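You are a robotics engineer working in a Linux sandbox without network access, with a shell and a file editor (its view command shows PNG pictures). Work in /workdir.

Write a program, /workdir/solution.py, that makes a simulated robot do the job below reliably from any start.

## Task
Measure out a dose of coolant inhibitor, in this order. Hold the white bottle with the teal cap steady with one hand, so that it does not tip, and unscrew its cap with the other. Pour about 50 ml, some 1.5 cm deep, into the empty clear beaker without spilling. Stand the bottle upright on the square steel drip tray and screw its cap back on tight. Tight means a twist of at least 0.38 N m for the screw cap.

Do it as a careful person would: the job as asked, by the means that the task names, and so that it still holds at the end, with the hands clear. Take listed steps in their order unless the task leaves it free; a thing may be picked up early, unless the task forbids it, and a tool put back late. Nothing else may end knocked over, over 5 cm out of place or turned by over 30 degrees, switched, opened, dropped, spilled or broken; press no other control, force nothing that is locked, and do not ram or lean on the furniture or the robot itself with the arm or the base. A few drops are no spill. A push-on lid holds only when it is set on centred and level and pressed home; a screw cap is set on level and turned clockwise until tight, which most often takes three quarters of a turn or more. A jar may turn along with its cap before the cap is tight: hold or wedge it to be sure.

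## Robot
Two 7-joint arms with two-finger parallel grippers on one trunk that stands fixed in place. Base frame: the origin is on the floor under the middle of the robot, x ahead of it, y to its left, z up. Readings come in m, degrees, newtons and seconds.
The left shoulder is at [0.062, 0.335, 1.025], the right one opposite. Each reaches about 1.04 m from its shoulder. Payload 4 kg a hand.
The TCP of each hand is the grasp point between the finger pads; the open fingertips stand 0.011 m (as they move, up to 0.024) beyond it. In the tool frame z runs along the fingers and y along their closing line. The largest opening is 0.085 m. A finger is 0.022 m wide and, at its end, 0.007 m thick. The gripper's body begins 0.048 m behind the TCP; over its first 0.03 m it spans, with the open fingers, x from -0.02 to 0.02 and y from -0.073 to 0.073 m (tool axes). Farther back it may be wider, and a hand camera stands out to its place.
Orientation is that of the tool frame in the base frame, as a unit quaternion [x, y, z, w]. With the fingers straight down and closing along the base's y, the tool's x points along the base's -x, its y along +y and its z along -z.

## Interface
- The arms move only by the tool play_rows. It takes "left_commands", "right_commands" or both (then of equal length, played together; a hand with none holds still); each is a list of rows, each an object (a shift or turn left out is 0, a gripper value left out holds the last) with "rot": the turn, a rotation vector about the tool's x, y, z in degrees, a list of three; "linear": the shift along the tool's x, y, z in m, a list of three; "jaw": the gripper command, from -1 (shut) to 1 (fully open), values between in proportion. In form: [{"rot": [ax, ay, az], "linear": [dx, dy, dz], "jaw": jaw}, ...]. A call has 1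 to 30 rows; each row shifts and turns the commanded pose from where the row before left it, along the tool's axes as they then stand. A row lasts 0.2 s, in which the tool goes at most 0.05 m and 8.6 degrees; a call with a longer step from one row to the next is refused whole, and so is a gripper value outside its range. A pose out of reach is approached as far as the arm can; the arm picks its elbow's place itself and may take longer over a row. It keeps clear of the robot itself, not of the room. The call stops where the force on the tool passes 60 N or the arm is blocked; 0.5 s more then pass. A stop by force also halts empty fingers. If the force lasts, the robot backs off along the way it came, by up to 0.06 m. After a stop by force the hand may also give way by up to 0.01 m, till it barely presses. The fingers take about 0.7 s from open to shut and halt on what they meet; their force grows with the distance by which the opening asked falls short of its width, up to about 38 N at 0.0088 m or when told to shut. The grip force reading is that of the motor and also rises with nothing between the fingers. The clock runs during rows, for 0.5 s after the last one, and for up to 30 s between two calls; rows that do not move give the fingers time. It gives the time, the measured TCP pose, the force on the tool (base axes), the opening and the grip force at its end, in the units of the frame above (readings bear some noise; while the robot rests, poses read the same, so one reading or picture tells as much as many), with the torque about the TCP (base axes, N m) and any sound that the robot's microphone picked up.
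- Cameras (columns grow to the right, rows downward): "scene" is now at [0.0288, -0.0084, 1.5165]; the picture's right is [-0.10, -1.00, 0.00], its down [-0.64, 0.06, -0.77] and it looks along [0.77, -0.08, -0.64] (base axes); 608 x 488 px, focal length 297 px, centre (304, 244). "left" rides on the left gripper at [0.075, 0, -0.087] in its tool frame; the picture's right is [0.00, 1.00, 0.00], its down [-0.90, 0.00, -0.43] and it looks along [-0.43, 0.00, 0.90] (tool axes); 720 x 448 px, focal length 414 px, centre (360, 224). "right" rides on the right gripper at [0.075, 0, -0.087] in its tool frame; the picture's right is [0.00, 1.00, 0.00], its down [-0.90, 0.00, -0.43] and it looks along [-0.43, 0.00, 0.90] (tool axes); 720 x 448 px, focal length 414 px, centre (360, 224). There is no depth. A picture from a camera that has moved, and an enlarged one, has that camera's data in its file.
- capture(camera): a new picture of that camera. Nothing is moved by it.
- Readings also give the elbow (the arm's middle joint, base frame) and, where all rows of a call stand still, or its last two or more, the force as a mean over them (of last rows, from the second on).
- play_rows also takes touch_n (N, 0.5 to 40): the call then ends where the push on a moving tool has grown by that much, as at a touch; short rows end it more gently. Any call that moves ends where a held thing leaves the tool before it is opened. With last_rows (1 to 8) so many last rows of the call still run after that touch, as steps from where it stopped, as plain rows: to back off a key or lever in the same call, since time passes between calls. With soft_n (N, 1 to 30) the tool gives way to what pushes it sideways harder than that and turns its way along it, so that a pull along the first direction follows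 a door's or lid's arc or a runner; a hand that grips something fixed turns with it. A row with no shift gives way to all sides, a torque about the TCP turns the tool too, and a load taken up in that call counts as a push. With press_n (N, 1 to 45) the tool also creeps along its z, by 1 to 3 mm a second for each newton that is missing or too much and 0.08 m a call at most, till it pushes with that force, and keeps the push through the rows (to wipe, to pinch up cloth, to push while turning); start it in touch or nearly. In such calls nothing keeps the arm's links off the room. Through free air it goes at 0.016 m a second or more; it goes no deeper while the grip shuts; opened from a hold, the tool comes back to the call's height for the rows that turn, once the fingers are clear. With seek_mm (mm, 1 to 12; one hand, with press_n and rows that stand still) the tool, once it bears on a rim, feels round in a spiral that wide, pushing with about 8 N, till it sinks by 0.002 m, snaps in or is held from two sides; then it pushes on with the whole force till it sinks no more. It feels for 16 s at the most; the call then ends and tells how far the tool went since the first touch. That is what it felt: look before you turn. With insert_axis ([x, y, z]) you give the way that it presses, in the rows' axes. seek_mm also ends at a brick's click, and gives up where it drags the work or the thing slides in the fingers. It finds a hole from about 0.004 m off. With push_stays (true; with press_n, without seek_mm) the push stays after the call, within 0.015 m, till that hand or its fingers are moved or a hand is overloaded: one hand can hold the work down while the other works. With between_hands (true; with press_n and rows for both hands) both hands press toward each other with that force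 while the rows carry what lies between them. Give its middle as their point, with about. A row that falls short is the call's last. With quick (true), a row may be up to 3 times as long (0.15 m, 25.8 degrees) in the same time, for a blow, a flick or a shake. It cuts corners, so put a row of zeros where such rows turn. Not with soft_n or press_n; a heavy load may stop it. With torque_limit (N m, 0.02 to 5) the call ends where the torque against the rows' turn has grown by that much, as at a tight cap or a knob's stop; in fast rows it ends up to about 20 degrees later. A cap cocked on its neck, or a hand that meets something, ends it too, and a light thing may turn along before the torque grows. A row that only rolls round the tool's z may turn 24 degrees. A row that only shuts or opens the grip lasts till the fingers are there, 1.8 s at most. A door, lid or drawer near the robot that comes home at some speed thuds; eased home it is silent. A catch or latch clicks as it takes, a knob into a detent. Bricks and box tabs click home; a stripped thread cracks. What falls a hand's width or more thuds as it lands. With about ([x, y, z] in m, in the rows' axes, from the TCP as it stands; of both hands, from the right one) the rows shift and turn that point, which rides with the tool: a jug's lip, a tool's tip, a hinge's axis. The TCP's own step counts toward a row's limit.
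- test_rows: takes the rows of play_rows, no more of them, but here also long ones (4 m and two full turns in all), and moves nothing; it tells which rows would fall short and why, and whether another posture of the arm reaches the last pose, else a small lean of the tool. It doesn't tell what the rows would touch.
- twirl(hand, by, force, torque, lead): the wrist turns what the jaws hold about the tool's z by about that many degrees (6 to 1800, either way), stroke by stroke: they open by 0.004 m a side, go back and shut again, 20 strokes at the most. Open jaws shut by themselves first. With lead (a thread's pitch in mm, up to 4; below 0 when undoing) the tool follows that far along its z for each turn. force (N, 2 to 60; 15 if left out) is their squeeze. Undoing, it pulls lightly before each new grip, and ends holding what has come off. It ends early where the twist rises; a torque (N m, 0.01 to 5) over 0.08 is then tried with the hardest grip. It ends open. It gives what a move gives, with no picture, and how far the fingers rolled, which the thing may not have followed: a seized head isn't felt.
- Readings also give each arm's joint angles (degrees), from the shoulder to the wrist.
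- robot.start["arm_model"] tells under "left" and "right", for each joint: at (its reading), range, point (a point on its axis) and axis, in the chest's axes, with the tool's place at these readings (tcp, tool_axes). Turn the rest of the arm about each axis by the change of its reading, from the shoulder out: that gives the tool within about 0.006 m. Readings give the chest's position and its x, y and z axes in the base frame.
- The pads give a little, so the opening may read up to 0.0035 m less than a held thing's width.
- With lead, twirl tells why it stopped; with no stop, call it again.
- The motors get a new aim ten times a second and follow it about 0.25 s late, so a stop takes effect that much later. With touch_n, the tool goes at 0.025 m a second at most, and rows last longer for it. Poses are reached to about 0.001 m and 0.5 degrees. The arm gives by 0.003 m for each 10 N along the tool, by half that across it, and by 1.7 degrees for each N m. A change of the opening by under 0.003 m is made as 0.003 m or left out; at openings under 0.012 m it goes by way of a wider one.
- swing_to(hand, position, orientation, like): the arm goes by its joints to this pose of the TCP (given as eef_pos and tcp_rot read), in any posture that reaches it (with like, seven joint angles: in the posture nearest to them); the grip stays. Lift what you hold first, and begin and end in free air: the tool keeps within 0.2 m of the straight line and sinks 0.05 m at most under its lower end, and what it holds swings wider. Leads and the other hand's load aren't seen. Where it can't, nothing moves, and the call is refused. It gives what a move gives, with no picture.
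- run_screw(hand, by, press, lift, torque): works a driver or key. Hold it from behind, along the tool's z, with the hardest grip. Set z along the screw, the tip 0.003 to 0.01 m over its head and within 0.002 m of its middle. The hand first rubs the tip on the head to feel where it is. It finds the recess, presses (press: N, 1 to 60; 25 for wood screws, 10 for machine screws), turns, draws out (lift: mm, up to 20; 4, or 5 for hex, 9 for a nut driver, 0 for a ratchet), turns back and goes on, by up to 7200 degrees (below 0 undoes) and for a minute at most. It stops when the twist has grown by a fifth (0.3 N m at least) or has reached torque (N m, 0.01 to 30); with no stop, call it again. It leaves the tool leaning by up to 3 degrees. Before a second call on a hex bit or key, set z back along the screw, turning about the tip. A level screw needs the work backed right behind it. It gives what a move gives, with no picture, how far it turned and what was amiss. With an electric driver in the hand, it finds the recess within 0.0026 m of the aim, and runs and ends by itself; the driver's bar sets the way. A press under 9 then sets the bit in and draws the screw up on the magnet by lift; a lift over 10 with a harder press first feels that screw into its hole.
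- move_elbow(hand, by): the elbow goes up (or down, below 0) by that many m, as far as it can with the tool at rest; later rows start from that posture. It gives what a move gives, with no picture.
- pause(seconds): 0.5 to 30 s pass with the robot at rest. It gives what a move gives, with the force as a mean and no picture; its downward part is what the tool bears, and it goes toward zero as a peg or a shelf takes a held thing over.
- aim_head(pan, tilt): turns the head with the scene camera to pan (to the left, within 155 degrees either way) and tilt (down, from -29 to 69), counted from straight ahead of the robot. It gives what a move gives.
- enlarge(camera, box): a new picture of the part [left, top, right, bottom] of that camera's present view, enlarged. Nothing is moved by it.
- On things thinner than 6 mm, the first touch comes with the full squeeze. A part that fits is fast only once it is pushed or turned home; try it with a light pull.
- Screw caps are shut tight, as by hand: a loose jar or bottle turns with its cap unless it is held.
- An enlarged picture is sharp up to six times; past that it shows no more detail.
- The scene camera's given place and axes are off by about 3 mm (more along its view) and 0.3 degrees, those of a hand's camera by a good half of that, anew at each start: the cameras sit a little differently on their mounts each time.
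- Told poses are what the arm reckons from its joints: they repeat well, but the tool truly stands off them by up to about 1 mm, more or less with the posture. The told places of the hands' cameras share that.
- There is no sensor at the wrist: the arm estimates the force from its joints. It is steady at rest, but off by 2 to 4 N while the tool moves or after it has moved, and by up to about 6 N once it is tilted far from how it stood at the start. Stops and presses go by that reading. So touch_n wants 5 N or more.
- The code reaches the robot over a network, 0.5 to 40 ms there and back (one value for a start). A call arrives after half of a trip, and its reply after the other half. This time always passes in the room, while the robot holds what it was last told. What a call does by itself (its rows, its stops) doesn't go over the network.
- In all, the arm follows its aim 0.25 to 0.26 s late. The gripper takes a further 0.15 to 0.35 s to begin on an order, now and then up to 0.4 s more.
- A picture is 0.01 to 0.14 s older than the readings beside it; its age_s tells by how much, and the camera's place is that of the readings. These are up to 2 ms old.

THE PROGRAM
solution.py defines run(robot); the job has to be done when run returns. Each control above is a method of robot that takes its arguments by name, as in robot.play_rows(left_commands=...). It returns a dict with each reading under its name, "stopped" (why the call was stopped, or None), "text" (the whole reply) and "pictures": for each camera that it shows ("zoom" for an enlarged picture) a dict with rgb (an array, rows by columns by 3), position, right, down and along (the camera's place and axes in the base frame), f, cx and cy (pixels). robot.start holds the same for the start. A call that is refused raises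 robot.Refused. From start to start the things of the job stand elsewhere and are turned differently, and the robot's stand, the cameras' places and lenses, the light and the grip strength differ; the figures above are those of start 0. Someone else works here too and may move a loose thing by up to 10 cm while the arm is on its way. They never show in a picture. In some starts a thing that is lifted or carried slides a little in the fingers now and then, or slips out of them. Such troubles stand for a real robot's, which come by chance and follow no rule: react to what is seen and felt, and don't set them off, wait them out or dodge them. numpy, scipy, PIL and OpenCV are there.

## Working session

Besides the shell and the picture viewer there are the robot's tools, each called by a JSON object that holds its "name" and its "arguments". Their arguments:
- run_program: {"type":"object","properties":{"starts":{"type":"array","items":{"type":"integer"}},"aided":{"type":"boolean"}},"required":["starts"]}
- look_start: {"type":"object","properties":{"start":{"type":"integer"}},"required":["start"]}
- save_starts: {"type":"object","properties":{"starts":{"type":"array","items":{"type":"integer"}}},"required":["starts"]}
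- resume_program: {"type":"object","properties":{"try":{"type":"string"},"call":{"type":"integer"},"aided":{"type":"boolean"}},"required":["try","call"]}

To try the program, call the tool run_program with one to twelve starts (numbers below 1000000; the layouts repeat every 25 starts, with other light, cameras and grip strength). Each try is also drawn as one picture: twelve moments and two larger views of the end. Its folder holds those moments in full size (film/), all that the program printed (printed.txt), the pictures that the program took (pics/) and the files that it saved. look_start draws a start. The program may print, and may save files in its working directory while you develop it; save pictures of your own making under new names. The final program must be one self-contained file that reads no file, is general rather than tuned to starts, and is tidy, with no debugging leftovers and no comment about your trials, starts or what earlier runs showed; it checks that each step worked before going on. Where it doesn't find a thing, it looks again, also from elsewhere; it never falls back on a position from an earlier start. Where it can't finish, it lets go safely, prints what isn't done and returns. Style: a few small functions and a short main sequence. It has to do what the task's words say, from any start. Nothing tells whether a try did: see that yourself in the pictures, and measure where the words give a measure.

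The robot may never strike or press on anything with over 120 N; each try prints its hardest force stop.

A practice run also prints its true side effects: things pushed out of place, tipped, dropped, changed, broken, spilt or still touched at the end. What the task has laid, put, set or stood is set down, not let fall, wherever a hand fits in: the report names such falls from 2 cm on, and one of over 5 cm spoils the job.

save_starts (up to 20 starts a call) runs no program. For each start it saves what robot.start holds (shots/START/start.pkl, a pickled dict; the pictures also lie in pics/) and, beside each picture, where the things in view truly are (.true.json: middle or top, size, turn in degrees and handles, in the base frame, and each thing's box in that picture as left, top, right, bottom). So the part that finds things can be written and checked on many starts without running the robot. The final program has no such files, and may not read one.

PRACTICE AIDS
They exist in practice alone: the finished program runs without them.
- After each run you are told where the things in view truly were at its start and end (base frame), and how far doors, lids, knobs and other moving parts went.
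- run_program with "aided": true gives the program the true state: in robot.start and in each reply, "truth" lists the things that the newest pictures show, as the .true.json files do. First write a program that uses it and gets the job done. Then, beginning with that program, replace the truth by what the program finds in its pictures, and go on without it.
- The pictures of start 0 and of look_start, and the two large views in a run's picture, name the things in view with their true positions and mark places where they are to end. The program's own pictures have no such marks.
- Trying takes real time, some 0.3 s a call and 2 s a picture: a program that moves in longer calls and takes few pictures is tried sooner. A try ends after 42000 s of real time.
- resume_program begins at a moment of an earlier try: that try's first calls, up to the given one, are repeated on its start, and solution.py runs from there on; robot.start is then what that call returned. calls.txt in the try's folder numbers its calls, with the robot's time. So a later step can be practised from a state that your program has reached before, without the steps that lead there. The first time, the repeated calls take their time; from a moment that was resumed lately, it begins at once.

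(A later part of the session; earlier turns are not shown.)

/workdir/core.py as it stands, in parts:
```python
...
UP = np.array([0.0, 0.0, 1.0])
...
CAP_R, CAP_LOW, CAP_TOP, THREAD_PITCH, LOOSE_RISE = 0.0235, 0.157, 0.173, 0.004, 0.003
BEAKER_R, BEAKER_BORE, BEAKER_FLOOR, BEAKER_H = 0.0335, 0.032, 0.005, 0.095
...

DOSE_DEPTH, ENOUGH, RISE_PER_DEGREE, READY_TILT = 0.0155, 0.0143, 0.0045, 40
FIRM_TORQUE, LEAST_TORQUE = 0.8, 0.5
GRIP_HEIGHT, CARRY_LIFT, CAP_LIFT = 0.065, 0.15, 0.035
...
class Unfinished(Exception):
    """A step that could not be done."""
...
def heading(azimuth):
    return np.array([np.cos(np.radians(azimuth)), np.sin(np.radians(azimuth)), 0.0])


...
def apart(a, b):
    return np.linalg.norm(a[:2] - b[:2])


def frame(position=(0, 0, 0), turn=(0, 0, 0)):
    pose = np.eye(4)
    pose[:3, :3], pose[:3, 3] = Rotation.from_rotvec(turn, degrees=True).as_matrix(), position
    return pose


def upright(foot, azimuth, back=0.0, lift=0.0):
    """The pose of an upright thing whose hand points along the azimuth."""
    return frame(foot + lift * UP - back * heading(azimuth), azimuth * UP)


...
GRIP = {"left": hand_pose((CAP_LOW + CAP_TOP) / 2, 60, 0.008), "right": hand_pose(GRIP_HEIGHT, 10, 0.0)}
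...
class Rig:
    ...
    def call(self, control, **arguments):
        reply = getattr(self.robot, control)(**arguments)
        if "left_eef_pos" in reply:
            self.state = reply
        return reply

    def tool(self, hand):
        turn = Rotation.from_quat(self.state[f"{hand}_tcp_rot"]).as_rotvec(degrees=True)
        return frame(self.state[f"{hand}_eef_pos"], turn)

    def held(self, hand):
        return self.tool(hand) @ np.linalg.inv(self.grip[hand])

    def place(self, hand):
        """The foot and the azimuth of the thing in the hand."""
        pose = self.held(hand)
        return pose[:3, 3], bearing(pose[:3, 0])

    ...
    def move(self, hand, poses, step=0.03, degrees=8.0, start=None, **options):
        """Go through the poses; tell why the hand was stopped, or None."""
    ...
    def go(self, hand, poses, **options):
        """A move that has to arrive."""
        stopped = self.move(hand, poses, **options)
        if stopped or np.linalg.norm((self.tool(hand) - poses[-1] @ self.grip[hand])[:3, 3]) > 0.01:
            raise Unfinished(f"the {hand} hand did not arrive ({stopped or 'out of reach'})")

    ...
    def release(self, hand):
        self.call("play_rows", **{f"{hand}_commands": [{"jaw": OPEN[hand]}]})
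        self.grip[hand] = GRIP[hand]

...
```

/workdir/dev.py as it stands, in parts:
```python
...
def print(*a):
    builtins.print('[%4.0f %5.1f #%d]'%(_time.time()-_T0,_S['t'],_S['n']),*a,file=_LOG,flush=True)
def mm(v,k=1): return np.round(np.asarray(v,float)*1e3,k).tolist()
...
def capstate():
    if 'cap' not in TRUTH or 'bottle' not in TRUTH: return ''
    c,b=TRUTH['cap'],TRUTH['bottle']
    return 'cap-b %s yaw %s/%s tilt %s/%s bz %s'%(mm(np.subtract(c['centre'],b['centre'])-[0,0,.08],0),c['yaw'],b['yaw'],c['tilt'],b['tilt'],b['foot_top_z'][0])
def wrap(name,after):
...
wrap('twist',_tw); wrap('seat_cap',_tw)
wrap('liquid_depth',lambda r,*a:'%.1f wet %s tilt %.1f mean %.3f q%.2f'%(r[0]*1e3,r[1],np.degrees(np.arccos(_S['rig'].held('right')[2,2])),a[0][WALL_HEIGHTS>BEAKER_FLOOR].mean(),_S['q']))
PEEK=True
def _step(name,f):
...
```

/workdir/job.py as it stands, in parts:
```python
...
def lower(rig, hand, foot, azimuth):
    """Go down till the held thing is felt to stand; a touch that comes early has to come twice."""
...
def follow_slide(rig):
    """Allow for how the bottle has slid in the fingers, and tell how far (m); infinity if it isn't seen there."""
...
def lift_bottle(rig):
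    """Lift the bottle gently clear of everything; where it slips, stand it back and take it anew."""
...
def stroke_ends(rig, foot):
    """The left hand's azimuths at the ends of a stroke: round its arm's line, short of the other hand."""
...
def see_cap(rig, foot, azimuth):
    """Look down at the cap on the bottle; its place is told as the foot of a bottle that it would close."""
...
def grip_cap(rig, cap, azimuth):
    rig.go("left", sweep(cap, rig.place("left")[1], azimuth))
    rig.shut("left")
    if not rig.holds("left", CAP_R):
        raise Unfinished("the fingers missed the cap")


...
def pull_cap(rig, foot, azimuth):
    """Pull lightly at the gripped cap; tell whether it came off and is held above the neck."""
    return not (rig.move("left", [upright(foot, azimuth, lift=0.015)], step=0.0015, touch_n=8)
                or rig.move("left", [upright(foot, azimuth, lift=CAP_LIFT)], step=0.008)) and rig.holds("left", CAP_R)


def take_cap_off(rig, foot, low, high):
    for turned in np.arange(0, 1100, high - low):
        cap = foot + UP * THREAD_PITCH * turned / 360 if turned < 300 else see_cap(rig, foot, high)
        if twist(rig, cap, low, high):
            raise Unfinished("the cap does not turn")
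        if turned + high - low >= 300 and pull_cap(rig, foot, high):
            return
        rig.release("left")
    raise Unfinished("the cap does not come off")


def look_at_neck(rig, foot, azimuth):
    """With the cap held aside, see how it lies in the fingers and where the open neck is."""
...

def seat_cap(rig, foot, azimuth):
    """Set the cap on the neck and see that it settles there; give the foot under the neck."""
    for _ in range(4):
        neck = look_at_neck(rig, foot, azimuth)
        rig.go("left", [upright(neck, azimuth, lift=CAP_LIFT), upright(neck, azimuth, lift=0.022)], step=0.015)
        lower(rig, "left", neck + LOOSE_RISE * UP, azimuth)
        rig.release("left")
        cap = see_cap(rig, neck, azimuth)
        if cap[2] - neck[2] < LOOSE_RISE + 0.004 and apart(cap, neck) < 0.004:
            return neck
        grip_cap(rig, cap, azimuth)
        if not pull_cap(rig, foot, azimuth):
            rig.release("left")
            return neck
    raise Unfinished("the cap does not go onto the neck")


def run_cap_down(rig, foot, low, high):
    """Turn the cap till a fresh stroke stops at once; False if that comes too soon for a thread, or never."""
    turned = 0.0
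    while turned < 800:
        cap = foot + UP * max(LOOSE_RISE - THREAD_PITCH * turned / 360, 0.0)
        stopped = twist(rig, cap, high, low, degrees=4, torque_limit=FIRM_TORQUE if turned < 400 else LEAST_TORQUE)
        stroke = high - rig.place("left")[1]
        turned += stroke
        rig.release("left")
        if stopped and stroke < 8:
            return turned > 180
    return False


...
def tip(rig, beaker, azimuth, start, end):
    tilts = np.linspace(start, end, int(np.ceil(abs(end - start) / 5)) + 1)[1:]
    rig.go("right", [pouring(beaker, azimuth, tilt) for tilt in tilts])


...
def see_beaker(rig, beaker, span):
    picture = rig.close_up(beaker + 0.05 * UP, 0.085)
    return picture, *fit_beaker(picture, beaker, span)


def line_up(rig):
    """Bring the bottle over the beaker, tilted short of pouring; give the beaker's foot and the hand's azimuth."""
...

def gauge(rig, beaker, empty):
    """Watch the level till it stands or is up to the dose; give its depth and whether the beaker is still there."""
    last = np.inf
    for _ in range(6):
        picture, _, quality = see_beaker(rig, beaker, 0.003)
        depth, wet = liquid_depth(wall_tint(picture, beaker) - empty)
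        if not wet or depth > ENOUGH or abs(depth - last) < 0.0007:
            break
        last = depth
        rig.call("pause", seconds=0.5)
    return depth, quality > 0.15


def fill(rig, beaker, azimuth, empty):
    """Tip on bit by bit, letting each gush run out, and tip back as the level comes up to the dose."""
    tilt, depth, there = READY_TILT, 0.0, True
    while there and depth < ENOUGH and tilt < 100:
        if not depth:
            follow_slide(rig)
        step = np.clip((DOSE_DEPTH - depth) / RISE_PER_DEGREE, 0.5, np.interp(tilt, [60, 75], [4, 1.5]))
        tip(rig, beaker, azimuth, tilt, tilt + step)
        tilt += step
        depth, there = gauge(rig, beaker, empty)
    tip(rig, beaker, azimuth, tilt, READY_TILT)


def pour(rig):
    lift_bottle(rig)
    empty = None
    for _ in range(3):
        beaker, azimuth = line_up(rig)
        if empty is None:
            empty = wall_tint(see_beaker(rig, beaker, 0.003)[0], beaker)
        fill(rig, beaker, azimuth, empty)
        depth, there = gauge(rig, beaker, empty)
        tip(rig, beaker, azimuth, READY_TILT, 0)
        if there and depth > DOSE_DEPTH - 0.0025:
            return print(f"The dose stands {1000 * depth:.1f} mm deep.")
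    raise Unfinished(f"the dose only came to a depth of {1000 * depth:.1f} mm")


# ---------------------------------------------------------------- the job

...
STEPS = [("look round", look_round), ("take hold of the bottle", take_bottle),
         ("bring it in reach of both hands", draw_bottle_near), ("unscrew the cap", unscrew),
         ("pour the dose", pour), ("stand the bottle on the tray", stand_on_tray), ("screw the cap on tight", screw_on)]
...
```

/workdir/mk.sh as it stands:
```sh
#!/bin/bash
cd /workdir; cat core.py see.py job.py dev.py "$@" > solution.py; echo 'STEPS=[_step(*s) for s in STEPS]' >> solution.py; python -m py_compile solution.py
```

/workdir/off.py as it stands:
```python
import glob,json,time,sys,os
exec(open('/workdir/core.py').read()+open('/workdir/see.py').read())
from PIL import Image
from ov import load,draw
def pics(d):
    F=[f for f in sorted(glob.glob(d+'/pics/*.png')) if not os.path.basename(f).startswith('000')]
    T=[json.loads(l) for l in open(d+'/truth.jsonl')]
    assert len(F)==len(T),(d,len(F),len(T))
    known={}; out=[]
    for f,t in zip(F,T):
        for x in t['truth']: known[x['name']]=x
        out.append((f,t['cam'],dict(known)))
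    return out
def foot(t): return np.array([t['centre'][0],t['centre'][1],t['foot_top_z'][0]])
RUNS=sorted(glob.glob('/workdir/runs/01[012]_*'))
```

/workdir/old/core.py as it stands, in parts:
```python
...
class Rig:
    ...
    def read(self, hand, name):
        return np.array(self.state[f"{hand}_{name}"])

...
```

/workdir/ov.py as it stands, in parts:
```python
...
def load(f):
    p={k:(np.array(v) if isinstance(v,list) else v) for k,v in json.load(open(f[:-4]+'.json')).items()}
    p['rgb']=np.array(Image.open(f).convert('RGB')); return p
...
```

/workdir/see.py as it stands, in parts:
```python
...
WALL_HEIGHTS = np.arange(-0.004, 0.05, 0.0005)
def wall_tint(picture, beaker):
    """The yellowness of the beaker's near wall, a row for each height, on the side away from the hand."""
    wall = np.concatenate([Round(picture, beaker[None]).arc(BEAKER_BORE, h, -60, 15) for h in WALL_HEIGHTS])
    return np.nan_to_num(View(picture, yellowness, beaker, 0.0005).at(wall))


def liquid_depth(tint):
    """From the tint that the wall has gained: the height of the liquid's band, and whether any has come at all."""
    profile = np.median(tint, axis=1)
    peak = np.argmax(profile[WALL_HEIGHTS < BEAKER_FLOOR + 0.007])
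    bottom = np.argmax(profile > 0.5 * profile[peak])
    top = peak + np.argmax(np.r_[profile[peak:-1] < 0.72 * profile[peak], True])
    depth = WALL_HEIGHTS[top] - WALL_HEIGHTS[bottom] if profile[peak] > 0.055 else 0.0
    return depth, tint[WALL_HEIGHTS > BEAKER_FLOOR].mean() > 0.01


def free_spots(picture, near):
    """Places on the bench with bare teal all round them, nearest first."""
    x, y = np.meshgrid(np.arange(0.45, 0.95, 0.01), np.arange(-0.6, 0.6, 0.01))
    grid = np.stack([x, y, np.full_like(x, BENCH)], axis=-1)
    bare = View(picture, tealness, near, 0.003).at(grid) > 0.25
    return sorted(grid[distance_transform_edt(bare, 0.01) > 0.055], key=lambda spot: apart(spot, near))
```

```bash
cd /workdir; sed -n '/== experiment/,$p' runs/018_start20/log.txt | cut -c1-1300 | head -40
```

```text
[ 189  82.0 #50] == experiment
[ 189  82.0 #51] stroke_ends [-71.  25.]
[ 205  87.1 #54] fit_cap [699.0, 147.0, 897.0] q0.86 moved [-1.0, -0.3, 1.8] err [0.3, 0.8, 2.6]
[ 205  87.1 #54] fit_neck [755.0, 175.0, 860.0] q0.97 moved [0.8, 2.0, 0.0] err [-0.7, 1.0, 0.0]
[ 211  89.2 #55] TRY 0 r 2.0 a 222 lean 0 171.0 tilt 6/0 bz 0.86
[ 264 106.5 #56] time_s: 106.5 / left_eef_pos: [0.7568, 0.1749, 1.0453] / left_tcp_rot: [0.945, 0.194, 0.258, -0.055] / left_force: [-2.4, 1.5, 6.1] / left_mean force: [1.01, 0.27, 6.16] / left_torque: [0.02, 0.07, -0.04] / left_gripper_width: 0.0464 / left_grip_force: 46.0 / left_joint angles: [35.9, 43.9, 35.2, 54.0, -6.1, 62.4, -35.9] / left_elbow: [0.3031, 0.1628, 1.325] / right_eef_pos: [0.7563, 0.1729, 0.926] / right_tcp_rot: [0.743, 0.193, 0.618, -0.17] / right_force: [0.5, 7.5, -5.8] / right_mean force: [-0.47, 5.84, -2.64] / right_torque: [0.43, -0.29, -1.0] / right_gripper_width: 0.0668 / right_grip_force: 46.8 / right_joint angles: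 [27.1, 63.3, -21.7, 81.6, -14.0, -46.6, 26.8] / right_elbow: [0.396, -0.165, 1.2162] / left joints allow a turn about the tool's z of: [230.0, -160.0] / the left tool went since the first touch: [0.0054, 0.0025, -0.0001] / chest position: [-0.0003, 0.0001, 1.0249] / chest axes: [[1.0, 0.0, 0.0002], [0.0, 1.0, ['stopped', 'text', 'time_s', 'left_eef_pos', 'left_tcp_rot', 'left_force', 'left_mean force', 'left_torque', 'left_gripper_width', 'left_grip_force', 'left_joint angles', 'left_elbow', 'right_eef_pos', 'right_tcp_rot', 'right_force', 'right_mean force', 'right_torque', 'right_gripper_width', 'right_grip_force', 'right_joint angles', 'r
[ 265 106.5 #57]    SEEK 17.3s [5.9, 2.7, 12.0] [-2.4, 1.5, 6.1] cap-b [2.0, 2.0, 14.0] yaw -162.0/171.0 tilt 5/2 bz 0.86 None
[ 278 110.0 #61] fit_cap [701.0, 147.0, 895.0] q0.86 moved [-0.5, -0.4, 0.2] err [0.5, 0.8, 2.5]
[ 278 110.0 #61] fit_neck [758.0, 176.0, 860.0] q0.97 moved [3.1, 2.6, 0.0] err [1.7, 1.6, 0.0]
[ 283 112.1 #62] TRY 1 r 3.0 a 112 lean 0 171.0 tilt 5/1 bz 0.86
[ 338 129.4 #64]    SEEK 17.3s [5.2, 3.0, 12.0] [-2.6, -0.8, 6.7] cap-b [3.0, 3.0, 13.0] yaw -160.0/171.0 tilt 4/3 bz 0.859 None
[ 349 133.8 #68] fit_cap [701.0, 148.0, 895.0] q0.83 moved [-0.2, -0.1, -1.1] err [0.7, 0.4, 1.0]
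[ 349 133.8 #68] fit_neck [760.0, 177.0, 860.0] q0.97 moved [5.2, 4.1, 0.0] err [2.8, 2.1, 1.0]
[ 354 135.9 #69] TRY 2 r 2.0 a 32 lean 0 71.0 tilt 5/3 bz 0.859
[ 357 137.5 #70]    ! play_rows stopped in row 5 (left hand): the force on the tool changed by as much as was asked; the commanded pose now li []
[ 361 138.8 #71]    ! play_rows stopped in row 4 (left hand): the force on the tool changed by as much as was asked; the commanded pose now li []
[ 361 138.8 #71] lower left dz 9.1
[ 361 138.8 #71]    touch l [760.1, 178.1, 872.1] az24.6 F[0.6, -0.6, 0.2] T[0.04, 0.22, 0.08] w
[ 410 156.5 #72] time_s: 156.5 / left_eef_pos: [0.753, 0.1784, 1.0344] / left_tcp_rot: [0.941, 0.204, 0.265, -0.052] / left_force: [3.3, -5.0, 8.0] / left_mean force: [1.07, -1.39, 6.44] / left_torque: [0.22, -0.22, 0.07] / left_gripper_width: 0.0464 / left_grip_force: 46.1 / left_joint angles: [35.7, 42.6, 32.4, 58.1, -2.7, 58.5, -39.1] / left_elbow: [0.2971, 0.167, 1.3321] / right_eef_pos: [0.7517, 0.1754, 0.9258] / right_tcp_rot: [0.737, 0.2, 0.625, -0.164] / right_force: [-4.7, 5.0, -3.3] / right_mean force: [-0.75, 6.54, -3.02] / right_torque: [-0.27, -0.66, -0.9] / right_gripper_width: 0.0668 / right_grip_force: 46.8 / right_joint angles: [27.9, 63.4, -21.1, 82.1, -14.0, -48.2, 27.5] / right_elbow: [0.3941, -0.16, 1.2149] / left joints allow a turn about the tool's z of: [240.0, -160.0] / the left tool went since the first touch: [-0.0042, 0.0022, -0.0003] / chest position: [-0.0003, -0.0, 1.0249] / chest axes: [[1.0, 0.0, 0.0002], [0.0, 1.0 ['stopped', 'text', 'time_s', 'left_eef_pos', 'left_tcp_rot', 'left_force', 'left_mean force', 'left_torque', 'left_gripper_width', 'left_grip_force', 'left_joint angles', 'left_elbow', 'right_eef_pos', 'right_tcp_rot', 'right_force', 'right_mean force',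 'right_torque', 'right_gripper_width', 'right_grip_force', 'right_joint angles', 'r
[ 411 156.5 #73]    SEEK 17.7s [-0.1, 2.4, 0.2] [3.3, -5.0, 8.0] cap-b [3.0, 2.0, 3.0] yaw -161.0/172.0 tilt 2/2 bz 0.859 None
[ 417 158.2 #74] Trouble: the left hand did not arrive (out of reach).
[ 417 158.2 #74] Not done: experiment, screw.
[ 417 158.2 #75] stroke_ends [-71.  25.]
[ 427 161.2 #78] fit_cap [700.0, 148.0, 896.0] q0.84 moved [-0.8, -0.4, 0.6] err [0.5, 0.7, 0.5]
[ 427 161.2 #78] fit_neck [759.0, 176.0, 860.0] q0.97 moved [4.1, 2.6, 0.0] err [2.7, 1.6, 0.0]
[ 441 166.2 #80]    ! play_rows stopped in row 9 (left hand): the force on the tool changed by as much as was asked; the commanded pose now li []
[ 441 166.2 #80] lower left dz 0.6
[ 448 168.5 #83] fit_cap [758.0, 175.0, 864.0] q0.86 moved [-0.8, -0.2, 4.3] err [-0.0, 0.4, 1.3]
[ 449 168.5 #84] seat_cap l [758.8, 175.2, 894.6] az25.0 F[0.2, -0.9, -0.5] T[0.24, 0.13, -0.1] w0.0680 q[33, 43, 30, 49, -2, 67, -40] | R F[-0.3, 5.6, -2.0] T[-0.29, -0.14, -0.89]
          cap-b [2.0, 1.0, 3.0] yaw -160.0/171.0 tilt 1/1 bz 0.86
[ 470 177.0 #88] twist l [756.9, 170.9, 862.3] az-71.0 F[-3.4, -3.9, -0.9] T[-0.49, -0.11, 0.04] w0.0464 q[-5, 54, -17, 34, -15, 82, 67] | R F[-0.7, 6.9, -4.9] T[0.34, -0.49, -0.87]
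          cap-b [1.0, 0.0, 2.0] yaw 104.0/171.0 tilt 1/1 bz 0.86
[ 500 189.3 #93] twist l [757.6, 171.3, 861.5] az-71.4 F[-2.0, -3.3, -2.4] T[-0.66, 0.0, -0.17] w0.0464 q[-4, 53, -17, 34, -15, 82, 68] | R F[0.8, 8.9, -4.3] T[0.24, -0.36, -0.91]
          cap-b [0.0, 0.0, 1.0] yaw 7.0/171.0 tilt 1/1 bz 0.86
[ 526 202.1 #97]    ! play_rows stopped in row 21 (left hand): the torque grew by the amount asked; the commanded pose is now the measured one []
[ 527 202.1 #98] twist l [757.5, 172.1, 860.3] az-49.0 F[-1.7, -0.8, -1.6] T[-0.17, -0.28, -0.28] w0.0468 q[-2, 43, -11, 54, -16, 62, 49] | R F[-0.4, 5.7, -3.7] T[-0.06, -0.26, -0.49]
          cap-b [1.0, 1.0, 1.0] yaw -67.0/170.0 tilt 1/1 bz 0.86
[ 541 209.2 #102]    ! play_rows stopped in row 3 (left hand): the torque grew by the amount asked; the commanded pose is now the measured one []
[ 542 209.2 #103] twist l [758.6, 175.7, 861.4] az18.4 F[0.4, -1.2, 1.0] T[0.15, 0.13, 0.04] w0.0468 q[32, 42, 26, 58, -1, 58, -34] | R F[-2.1, 5.3, -3.0] T[-0.09, -0.44, -1.28]
          cap-b [0.0, 1.0, 1.0] yaw -73.0/169.0 tilt 1/1 bz 0.86
```

```bash
cd /workdir; for s in 1 17 16 4 12; do echo == $s; sed -n '/== experiment/,$p' runs/018_start$s/log.txt | grep -E "TRY|SEEK|lower|RAISED|Trouble|heard" | sed -E 's/^\[[^]]*\] //; s/yaw [^ ]* //' | cut -c1-260; done
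```

```text
== 1
TRY 0 r 2.0 a 50 lean 0 -93.0 tilt 1/0 bz 0.86
   SEEK 7.7s [1.6, 2.5, 0.5] [0.0, 0.5, 2.3] cap-b [1.0, 1.0, 4.0] tilt 1/1 bz 0.86 stopped in row 5 (left hand): it sank and bears again, or is held from two sides; the commanded pose is now the measured one
TRY 1 r 3.0 a 2 lean 0 -93.0 tilt 1/1 bz 0.86
   SEEK 9.3s [-2.1, -1.7, 1.0] [-0.8, 0.9, 3.0] cap-b [0.0, 0.0, 3.0] tilt 0/0 bz 0.86 stopped in row 5 (left hand): it sank and bears again, or is held from two sides; the commanded pose is now the measured one
TRY 2 r 2.0 a 35 lean 0 -93.0 tilt 1/0 bz 0.86
lower left dz 10.6
   SEEK 5.4s [-0.3, 1.2, 0.5] [1.0, 0.8, 2.1] cap-b [0.0, 0.0, 3.0] tilt 0/0 bz 0.86 stopped in row 5 (left hand): it sank and bears again, or is held from two sides; the commanded pose is now the measured one
TRY 3 r 3.0 a 26 lean 0 -93.0 tilt 0/0 bz 0.86
   SEEK 5.8s [0.6, 0.7, 0.1] [0.8, 0.0, 2.2] cap-b [0.0, 0.0, 3.0] tilt 0/0 bz 0.86 stopped in row 5 (left hand): it sank and bears again, or is held from two sides; the commanded pose is now the measured one
TRY 4 r 2.0 a 92 lean 6 -93.0 tilt 1/0 bz 0.86
   SEEK 7.5s [8.6, 1.4, 1.1] [0.9, 0.9, 0.9] cap-b [2.0, 1.0, 3.0] tilt 2/1 bz 0.86 stopped in row 5 (left hand): it sank and bears again, or is held from two sides; the commanded pose is now the measured one
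TRY 5 r 3.0 a 272 lean -6 -94.0 tilt 3/1 bz 0.86
lower left dz 13.9
   SEEK 17.1s [3.1, 0.3, 12.4] [5.0, -1.6, 9.5] cap-b [7.0, 3.0, 16.0] tilt 8/1 bz 0.86 None
TRY 6 r 2.0 a 336 lean 0 -94.0 tilt 2/0 bz 0.86
   SEEK 6.1s [-2.3, -1.2, 0.5] [0.7, 0.4, 1.1] cap-b [0.0, 0.0, 3.0] tilt 0/0 bz 0.86 stopped in row 5 (left hand): it sank and bears again, or is held from two sides; the commanded pose is now the measured one
lower left dz 0.3
== 17
TRY 0 r 2.0 a 261 lean 0 137.0 tilt 0/0 bz 0.86
   SEEK 7.7s [0.5, -0.0, 1.4] [-0.8, -0.2, -1.0] cap-b [0.0, 1.0, 4.0] tilt 1/1 bz 0.86 stopped in row 5 (left hand): it sank and bears again, or is held from two sides; the commanded pose is now the measured one
TRY 1 r 3.0 a 81 lean 0 137.0 tilt 0/0 bz 0.86
   SEEK 5.9s [-1.0, -1.7, 1.4] [1.7, 0.5, -0.6] cap-b [0.0, -1.0, 4.0] tilt 0/0 bz 0.86 stopped in row 5 (left hand): it sank and bears again, or is held from two sides; the commanded pose is now the measured one
TRY 2 r 2.0 a 300 lean 0 137.0 tilt 0/0 bz 0.86
lower left dz 10.4
   SEEK 7.5s [-0.5, 0.6, 0.1] [0.0, -0.9, -0.4] cap-b [0.0, 0.0, 3.0] tilt 0/0 bz 0.86 stopped in row 5 (left hand): it sank and bears again, or is held from two sides; the commanded pose is now the measured one
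TRY 3 r 3.0 a 151 lean 0 137.0 tilt 1/0 bz 0.86
   SEEK 5.5s [-0.0, -0.9, 0.8] [-0.1, 0.9, 0.3] cap-b [0.0, 0.0, 3.0] tilt 0/0 bz 0.86 stopped in row 5 (left hand): it sank and bears again, or is held from two sides; the commanded pose is now the measured one
TRY 4 r 2.0 a 115 lean 6 137.0 tilt 0/0 bz 0.86
   SEEK 17.3s [3.8, 8.0, 13.3] [-5.2, -4.9, 8.8] cap-b [-3.0, 3.0, 13.0] tilt 4/4 bz 0.86 None
TRY 5 r 3.0 a 176 lean -6 37.0 tilt 0/3 bz 0.859
lower left dz 8.2
   SEEK 6.1s [0.2, -2.9, 2.3] [-0.2, 2.2, 1.1] cap-b [0.0, 2.0, 6.0] tilt 9/2 bz 0.86 stopped in row 5 (left hand): it sank and bears again, or is held from two sides; the commanded pose is now the measured one
TRY 6 r 2.0 a 20 lean 0 137.0 tilt 3/2 bz 0.86
   SEEK 17.1s [-5.7, -1.2, 7.5] [0.1, 0.3, -1.3] cap-b [-1.0, 1.0, 10.0] tilt 3/1 bz 0.86 stopped in row 5 (left hand): it sank and bears again, or is held from two sides; the commanded pose is now the measured one
lower left dz -0.9
== 16
TRY 0 r 2.0 a 247 lean 0 -95.0 tilt 0/0 bz 0.86
   SEEK 7.0s [0.5, 1.7, -0.7] [1.6, -1.8, 1.1] cap-b [0.0, 1.0, 3.0] tilt 0/0 bz 0.86 stopped in row 5 (left hand): it sank and bears again, or is held from two sides; the commanded pose is now the measured one
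TRY 1 r 3.0 a 197 lean 0 -95.0 tilt 1/0 bz 0.86
   SEEK 7.1s [-1.3, -0.4, -1.0] [1.4, -0.6, 1.1] cap-b [0.0, 1.0, 4.0] tilt 1/1 bz 0.86 stopped in row 5 (left hand): it sank and bears again, or is held from two sides; the commanded pose is now the measured one
TRY 2 r 2.0 a 306 lean 0 -95.0 tilt 1/1 bz 0.86
lower left dz 8.8
   SEEK 5.7s [-1.6, -2.3, -1.0] [0.7, 0.0, 1.0] cap-b [0.0, 0.0, 3.0] tilt 0/0 bz 0.86 stopped in row 5 (left hand): it sank and bears again, or is held from two sides; the commanded pose is now the measured one
TRY 3 r 3.0 a 181 lean 0 -96.0 tilt 0/0 bz 0.86
   SEEK 7.9s [0.6, 0.4, -1.0] [0.2, -1.1, -0.1] cap-b [0.0, 0.0, 3.0] tilt 0/0 bz 0.86 stopped in row 5 (left hand): it sank and bears again, or is held from two sides; the commanded pose is now the measured one
TRY 4 r 2.0 a 90 lean 6 -96.0 tilt 0/0 bz 0.86
   SEEK 17.5s [1.7, -1.1, 10.3] [2.6, 3.8, 8.7] cap-b [0.0, -1.0, 15.0] tilt 4/0 bz 0.86 None
TRY 5 r 3.0 a 27 lean -6 -97.0 tilt 1/0 bz 0.86
lower left dz 11.0
   SEEK 17.1s [7.3, 1.2, 11.2] [-1.5, 2.6, 10.7] cap-b [6.0, 4.0, 15.0] tilt 6/1 bz 0.86 None
TRY 6 r 2.0 a 319 lean 0 -98.0 tilt 0/0 bz 0.86
   SEEK 6.5s [-0.7, -0.7, -0.9] [0.3, -3.2, 1.5] cap-b [1.0, 0.0, 4.0] tilt 1/1 bz 0.86 stopped in row 5 (left hand): it sank and bears again, or is held from two sides; the commanded pose is now the measured one
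lower left dz -1.0
== 4
TRY 0 r 2.0 a 118 lean 0 /45.0 tilt 1/1 bz 0.86
   SEEK 8.1s [0.6, -0.2, -0.1] [0.7, 1.4, 2.6] cap-b [0.0, 1.0, 3.0] tilt 0/0 bz 0.86 stopped in row 5 (left hand): it sank and bears again, or is held from two sides; the commanded pose is now the measured one
TRY 1 r 3.0 a 167 lean 0 /45.0 tilt 0/0 bz 0.86
   SEEK 8.6s [0.7, -1.2, -0.8] [0.4, 2.1, 0.2] cap-b [0.0, 0.0, 3.0] tilt 0/0 bz 0.86 stopped in row 5 (left hand): it sank and bears again, or is held from two sides; the commanded pose is now the measured one
TRY 2 r 2.0 a 86 lean 0 /45.0 tilt 4/0 bz 0.86
lower left dz 9.2
   SEEK 9.5s [0.6, -0.6, -0.2] [-0.4, 0.1, 0.3] cap-b [1.0, 2.0, 5.0] tilt 3/1 bz 0.86 stopped in row 5 (left hand): it sank and bears again, or is held from two sides; the commanded pose is now the measured one
TRY 3 r 3.0 a 136 lean 0 /45.0 tilt 3/1 bz 0.86
   SEEK 9.9s [0.9, -1.9, -0.1] [0.7, 0.4, 1.4] cap-b [1.0, 1.0, 4.0] tilt 3/1 bz 0.86 stopped in row 5 (left hand): it sank and bears again, or is held from two sides; the commanded pose is now the measured one
TRY 4 r 2.0 a 341 lean 6 /45.0 tilt 3/1 bz 0.86
   SEEK 7.4s [3.7, 0.6, -0.2] [0.5, 0.4, -1.9] cap-b [2.0, 2.0, 3.0] tilt 2/2 bz 0.86 stopped in row 5 (left hand): it sank and bears again, or is held from two sides; the commanded pose is now the measured one
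TRY 5 r 3.0 a 113 lean -6 /45.0 tilt 6/2 bz 0.86
lower left dz 12.5
   SEEK 11.1s [-2.5, -8.6, 5.3] [-0.1, -0.5, 0.9] cap-b [-3.0, 0.0, 10.0] tilt 12/1 bz 0.86 stopped in row 5 (left hand): it sank and bears again, or is held from two sides; the commanded pose is now the measured one
TRY 6 r 2.0 a 117 lean 0 45.0 tilt 11/1 bz 0.86
   SEEK 9.8s [-4.1, -1.0, 4.5] [0.1, 0.4, 1.2] cap-b [-4.0, -1.0, 11.0] tilt 12/1 bz 0.86 stopped in row 5 (left hand): it sank and bears again, or is held from two sides; the commanded pose is now the measured one
lower left dz 10.7
seat_cap RAISED Unfinished('the cap is not on the bottle')
Trouble: the cap is not on the bottle.
== 12
TRY 0 r 2.0 a 90 lean 0 /20.0 tilt 1/0 bz 0.86
   SEEK 7.8s [1.9, -0.6, 1.5] [-1.1, -2.4, -0.6] cap-b [0.0, 0.0, 3.0] tilt 0/0 bz 0.86 stopped in row 5 (left hand): it sank and bears again, or is held from two sides; the commanded pose is now the measured one
TRY 1 r 3.0 a 4 lean 0 /20.0 tilt 0/0 bz 0.86
   SEEK 5.6s [0.5, -0.7, 1.1] [0.6, -2.6, 0.0] cap-b [0.0, 0.0, 3.0] tilt 0/0 bz 0.86 stopped in row 5 (left hand): it sank and bears again, or is held from two sides; the commanded pose is now the measured one
TRY 2 r 2.0 a 95 lean 0 /20.0 tilt 1/0 bz 0.86
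lower left dz 11.4
   SEEK 7.9s [-0.6, -2.5, 1.5] [0.8, 0.0, 0.3] cap-b [0.0, 0.0, 3.0] tilt 0/0 bz 0.86 stopped in row 5 (left hand): it sank and bears again, or is held from two sides; the commanded pose is now the measured one
TRY 3 r 3.0 a 52 lean 0 /20.0 tilt 1/0 bz 0.86
   SEEK 7.7s [1.4, -0.4, 2.0] [1.6, -0.9, -1.4] cap-b [1.0, 0.0, 4.0] tilt 1/1 bz 0.86 stopped in row 5 (left hand): it sank and bears again, or is held from two sides; the commanded pose is now the measured one
TRY 4 r 2.0 a 105 lean 6 /19.0 tilt 0/1 bz 0.86
   SEEK 13.8s [3.8, 3.2, 2.4] [1.0, -0.9, -1.7] cap-b [0.0, 0.0, 4.0] tilt 4/0 bz 0.86 stopped in row 5 (left hand): it sank and bears again, or is held from two sides; the commanded pose is now the measured one
TRY 5 r 3.0 a 274 lean -6 /19.0 tilt 0/0 bz 0.86
lower left dz 13.2
   SEEK 17.9s [-1.6, -0.4, 2.7] [0.9, -0.6, -1.3] cap-b [-1.0, 0.0, 5.0] tilt 5/0 bz 0.86 stopped in row 5 (left hand): it sank and bears again, or is held from two sides; the commanded pose is now the measured one
TRY 6 r 2.0 a 179 lean 0 /19.0 tilt 1/0 bz 0.86
   SEEK 5.1s [1.4, -0.7, 1.6] [1.6, -3.1, -0.2] cap-b [1.0, 0.0, 3.0] tilt 0/0 bz 0.86 stopped in row 5 (left hand): it sank and bears again, or is held from two sides; the commanded pose is now the measured one
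lower left dz 1.4
```

```bash
cd /workdir; cp see.py old/see_017.py; cp job.py old/job_017.py; cp core.py old/core_017.py
python - <<'EOF'
import re
s=open('see.py').read()
a=s.index('def liquid_depth'); b=s.index('def free_spots')
s=s[:a]+'''def liquid_depth(tint):
    """From the tint that the wall has gained: the height of the unbroken band between its sharpest edges."""
    profile = np.median(tint, axis=1)
    fall = np.convolve(profile, np.repeat([-1, 1], 4), "same")
    bottom = np.argmin(fall[WALL_HEIGHTS < BEAKER_FLOOR + 0.003])
    unbroken = np.minimum.accumulate(profile[bottom + 2:-6]) > 0.04
    top = bottom + 4 + np.argmax(fall[bottom + 4:-4] * unbroken)
    return WALL_HEIGHTS[top] - WALL_HEIGHTS[bottom] if unbroken[0] else 0.0


'''+s[b:]
open('see.py','w').write(s)
EOF
cat > g4.py <<'EOF'
from off import *
import pickle
D=pickle.load(open('v/tints.pkl','rb'))
H=np.arange(-0.008,0.09,0.0005); A=np.linspace(-70,70,57)
for name,L in D.items():
    o=[]
    for n,t,dep,tilt,T in L:
        T=T[8:8+len(WALL_HEIGHTS)][:,(A>=-60)&(A<=15)]
        d=liquid_depth(T)*1e3; wet=T[WALL_HEIGHTS>BEAKER_FLOOR].mean()>0.01
        if wet or d: o.append('%.0f:%.1f%s'%(tilt,d,'' if wet else '-'))
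    print(name[2:],' '.join(o if len(o)<16 else o[:6]+['..']+o[-36 if '41' in name else -12:]))
EOF
python g4.py
```

```text
4_start10 86:0.0 88:0.0 89:9.0 89:13.5 50:15.0
4_start12 86:7.0 87:6.5 88:8.0 88:11.5 88:15.0 50:16.5
4_start17 86:0.0 88:0.0 89:13.5 90:16.0 50:18.0
4_start2 86:4.5 87:9.0 88:8.0 89:12.0 89:17.0 50:17.5
4_start20 72:0.0 85:0.0 86:0.0 87:5.0 88:5.5 89:7.5 90:12.0 50:16.0
4_start22 86:2.0 87:3.5 88:7.5 88:8.0 88:14.5 50:14.0
4_start3 86:0.0 87:0.0 88:9.5 88:13.0 50:15.0
4_start4 86:0.0 87:11.0 88:7.0 89:13.5 50:14.5
4_start5 88:3.5 89:3.5 90:8.5 90:13.0 90:14.5 50:15.5
4_start7 86:2.5 87:51.5 88:2.0 88:4.5 88:10.0 50:10.5
4_start8 84:0.0 85:2.5 86:7.0 87:9.0 88:11.0 88:16.5 50:18.5
4_start9 84:4.5 85:5.5 86:7.5 87:11.0 87:14.0 50:15.5
7_start26 85:0.0 85:0.0 87:0.0 87:7.0 87:5.0 87:6.0 88:9.0 88:10.0 90:12.0 89:17.0 40:16.5
7_start28 88:0.0 88:3.5 88:3.5 89:3.5 89:7.5 89:11.0 89:12.5 89:10.5 89:13.0 90:13.0 90:15.5 40:16.0
7_start40 84:0.0 84:0.0 85:30.0 85:5.5 85:5.5 86:9.5 86:9.5 88:12.0 88:19.0 40:18.0
7_start41 85:0.0 85:0.0 86:0.0 40:5.0 40:5.0 44:5.0 .. 86:14.0 86:13.5 86:13.5 86:14.0 86:13.5 86:14.5 86:14.5 86:14.5 86:14.5 86:14.5 88:14.5 88:16.0 88:17.0 89:17.0 89:19.5 91:20.5 91:23.0 92:24.5 92:28.5 92:30.5 92:31.0 94:31.5 94:34.5 94:36.0 96:35.5 96:38.0 97:39.0 97:41.0 98:41.5 98:43.5 100:43.5 100:3.0 100:3.0 102:3.0 102:3.0 40:34.5
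7_start42 90:10.0 90:7.5 90:8.5 90:15.0 90:13.0 90:12.5 90:13.0 91:15.0 91:16.0 40:16.5
7_start43 87:0.0 87:7.5 87:4.0 87:6.0 87:7.5 87:9.0 88:11.5 88:10.0 88:12.0 88:12.0 89:13.5 89:13.5 90:16.0 40:17.5
7_start44 87:0.0 87:6.0 87:7.5 87:10.0 87:9.5 87:10.0 87:11.5 87:13.5 87:13.5 87:13.5 88:15.5 40:16.0
7_start45 88:3.5 88:5.5 88:7.0 90:6.0 89:11.5 89:7.5 89:11.5 89:11.0 91:14.5 91:14.5 91:10.0 40:18.0
7_start46 86:0.0 86:4.0 86:7.0 86:9.5 86:9.0 88:8.5 88:10.0 88:14.0 88:15.0 40:16.0
7_start47 85:0.0 85:0.0 87:20.5 40:5.0 40:5.0 43:5.5 .. 85:5.0 85:7.0 85:4.5 85:5.5 85:5.0 86:6.0 86:6.5 88:10.0 88:10.5 89:11.5 89:16.5 40:17.5
7_start48 85:0.0 85:21.5 85:6.0 85:8.5 85:8.0 86:8.5 86:12.0 86:10.5 86:13.5 86:13.0 87:14.5 87:15.5 40:17.5
7_start49 84:0.0 84:0.0 85:28.0 40:3.5 40:4.5 44:5.0 .. 84:3.0 84:5.5 84:6.0 84:6.5 86:8.0 86:11.0 86:13.5 86:12.0 86:13.5 86:14.0 86:15.0 40:16.0
```

```bash
cd /workdir; grep -B1 -A3 "'pictures'" runs/018_start1/log.txt | grep -v "time_s: .* / left" | cut -c1-1200 | tail -8; grep "time_s: " runs/018_start1/log.txt | head -1 | grep -o "\['stopped.*"
```

```text
[ 353 132.3 #77] fit_cap [613.0, -50.0, 894.0] q0.82 moved [-0.2, 0.1, -0.4] err [0.4, -0.5, 0.4]
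[ 353 132.3 #77] fit_neck [670.0, -35.0, 860.0] q0.93 moved [-1.1, -1.9, 0.0] err [0.4, -0.7, 0.0]
--
[ 512 192.5 #103]    SEEK 6.1s [-2.3, -1.2, 0.5] [0.7, 0.4, 1.1] cap-b [0.0, 0.0, 3.0] yaw -67.0/-94.0 tilt 0/0 bz 0.86 stopped in row 5 (left hand): it sank and bears again, or is held from two sides; the commanded pose is now the measured one
[ 519 195.0 #106] ['stopped', 'text', '6.08 times; it has an f, cx and cy of its own', 'truth', 'pictures'] 6.08 times; it has an f, cx and cy of its own
[ 519 195.0 #106] == screw
[ 519 195.0 #107] stroke_ends [-79.  17.]
[ 526 197.9 #110] fit_cap [614.0, -49.0, 895.0] q0.79 moved [-0.8, 0.4, 0.0] err [-0.4, -1.0, 0.2]
['stopped', 'text', 'time_s', 'left_eef_pos', 'left_tcp_rot', 'left_force', 'left_mean force', 'left_torque', 'left_gripper_width', 'left_grip_force', 'left_joint angles', 'left_elbow', 'right_eef_pos', 'right_tcp_rot', 'right_force', 'right_mean force', 'right_torque', 'right_gripper_width', 'right_grip_force', 'right_joint angles', 'right_elbow', "left joints allow a turn about the tool's z of", 'the left tool went since the first touch', 'chest position', 'chest axes', 'head pan, tilt', 'stopped in row 5 (left hand)', 'truth', 'pictures']
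```

```bash
cd /workdir; python - <<'EOF'
s=open('job.py').read()
a=s.index('def gauge('); b=s.index('# ---------------------------------------------------------------- the job')
s=s[:a]+'''def gauge(rig, beaker, empty):
    """The depth, over a few looks as the liquid sloshes; whether the beaker is wet, and whether it is still there."""
    depths, wet = [], True
    while wet and len(depths) < 4:
        picture, _, quality = see_beaker(rig, beaker, 0.003)
        tint = wall_tint(picture, beaker) - empty
        depths.append(liquid_depth(tint))
        wet = tint[WALL_HEIGHTS > BEAKER_FLOOR].mean() > 0.01
    return np.median(depths), wet, quality > 0.15


def fill(rig, beaker, azimuth, empty):
    """Tip on till a steady stream runs, hold while the level climbs, and tip back as it nears the dose."""
    tilt, levels, rise, wet, there = READY_TILT, [0.0, 0.0], 0.0, False, True
    while there and levels[-1] + 0.7 * rise < DOSE_DEPTH and tilt < 100:
        if not wet:
            follow_slide(rig)
        if levels[-1] < DOSE_DEPTH / 2 or rise < 0.001:
            step = 1.3 if wet else np.interp(tilt, [60, 75], [4, 2])
            tip(rig, beaker, azimuth, tilt, tilt + step)
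            tilt += step
        depth, wet, there = gauge(rig, beaker, empty)
        levels.append(min(depth, levels[-1] + 0.006))
        rise = np.clip(levels[-1] - levels[-3], 0.0, 0.003)
    tip(rig, beaker, azimuth, tilt, READY_TILT)


def pour(rig):
    lift_bottle(rig)
    empty = None
    for _ in range(3):
        beaker, azimuth = line_up(rig)
        if empty is None:
            empty = wall_tint(see_beaker(rig, beaker, 0.003)[0], beaker)
        fill(rig, beaker, azimuth, empty)
        depth, _, there = gauge(rig, beaker, empty)
        tip(rig, beaker, azimuth, READY_TILT, 0)
        if there and depth > LEAST_DEPTH:
            return print(f"The dose stands {1000 * depth:.1f} mm deep.")
    raise Unfinished(f"the dose only came to a depth of {1000 * depth:.1f} mm")


'''+s[b:]
a=s.index('def seat_cap('); b=s.index('def run_cap_down(')
s=s[:a]+'''def feel_cap_on(rig, neck, azimuth):
    """Press the cap lightly onto the neck, feeling round for the way on; tell whether it sank home."""
    rig.go("left", [upright(neck, azimuth, lift=CAP_LIFT), upright(neck, azimuth, lift=0.024)], step=0.015)
    down = -rig.tool("left")[2, :3]
    rig.call("play_rows", left_commands=[{}] * 5, press_n=8, seek_mm=5, insert_axis=down.tolist())
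    return rig.place("left")[0][2] - neck[2] < LOOSE_RISE + 0.0035


def level_cap(rig, neck, azimuth):
    """Touch the neck's rim with the cap's far edge and with its near one, and allow for the lean that this shows."""
    heights = []
    for aside in (-0.005, 0.005):
        spot = neck + aside * heading(azimuth)
        rig.move("left", [frame(0.012 * UP) @ rig.held("left"), upright(spot, azimuth, lift=0.024)], step=0.008)
        lower(rig, "left", spot, azimuth)
        heights.append(rig.place("left")[0][2])
    rig.move("left", [upright(spot, azimuth, lift=CAP_LIFT)], step=0.008)
    lean = np.clip(np.degrees((heights[0] - heights[1]) / 0.027), -10, 10)
    rig.grip["left"] = frame(CAP_TOP * UP, (0, -lean, 0)) @ frame(-CAP_TOP * UP) @ rig.grip["left"]


def seat_cap(rig, foot, azimuth):
    """Set the cap on the neck and see that it lies level there; give the foot under the neck."""
    for _ in range(5):
        neck = look_at_neck(rig, foot, azimuth)
        if not feel_cap_on(rig, neck, azimuth):
            level_cap(rig, neck, azimuth)
            continue
        rig.release("left")
        cap = see_cap(rig, neck, azimuth)
        if cap[2] - neck[2] < LOOSE_RISE + 0.004 and apart(cap, neck) < 0.004:
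            return neck
        grip_cap(rig, cap, azimuth)
        if not pull_cap(rig, foot, azimuth):
            rig.release("left")
            return neck
    raise Unfinished("the cap does not go onto the neck")


'''+s[b:]
s=s.replace("if turned < 300 else see_cap","if turned < 280 else see_cap").replace("if turned + high - low >= 300 and","if turned + high - low >= 280 and")
open('job.py','w').write(s)
c=open('core.py').read()
c=c.replace("DOSE_DEPTH, ENOUGH, RISE_PER_DEGREE, READY_TILT = 0.0155, 0.0143, 0.0045, 40","DOSE_DEPTH, LEAST_DEPTH, READY_TILT = 0.015, 0.013, 40")
open('core.py','w').write(c)
d=open('dev.py').read()
a=d.index("wrap('liquid_depth'"); b=d.index("PEEK=True")
d=d[:a]+'''_DD=[]
wrap('liquid_depth',lambda r,*a:_DD.append(round(r*1e3,1)))
def _ga(r,rig,*a):
    s='%.1f wet %s tilt %.1f q%.2f %s'%(r[0]*1e3,r[1],np.degrees(np.arccos(rig.held('right')[2,2])),_S['q'],list(map(float,_DD))); _DD.clear(); return s
wrap('gauge',_ga)
def _fc(r,rig,neck,az):
    s='%s %s'%(r,mm(rig.place('left')[0]-neck-LOOSE_RISE*UP))
    if TRUTH and PEEK: rig.picture('left'); s+=' '+capstate()
    return s
wrap('feel_cap_on',_fc)
wrap('level_cap',lambda r,rig,*a:'lean now %.1f'%np.degrees((GRIP['left']@np.linalg.inv(rig.grip['left']))[0,2]))
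wrap('pull_cap',lambda r,*a:r)
'''+d[b:]
open('dev.py','w').write(d)
EOF
cat > x_lean.py <<'EOF'


def experiment(rig):
    foot = rig.places["bottle"]
    low, high = stroke_ends(rig, foot)
    rig.go("left", [upright(foot, high, 0.06, 0.14)])
    sign = 1 if int(abs(foot[0] * 1e4)) % 2 else -1
    for lean in (0, 6 * sign, -6 * sign, 9 * sign, -9 * sign):
        print("TRY lean", lean)
        rig.grip["left"] = frame(CAP_TOP * UP, (0, lean, 0)) @ frame(-CAP_TOP * UP) @ rig.grip["left"]
        neck = seat_cap(rig, foot, high)
        grip_cap(rig, see_cap(rig, neck, high), high)
        if not pull_cap(rig, foot, high):
            rig.release("left"); take_cap_off(rig, neck, low, high)


STEPS[4:] = [("experiment", experiment), ("screw", screw_on)]
EOF
./mk.sh x_lean.py
```

```text
(no output)
```

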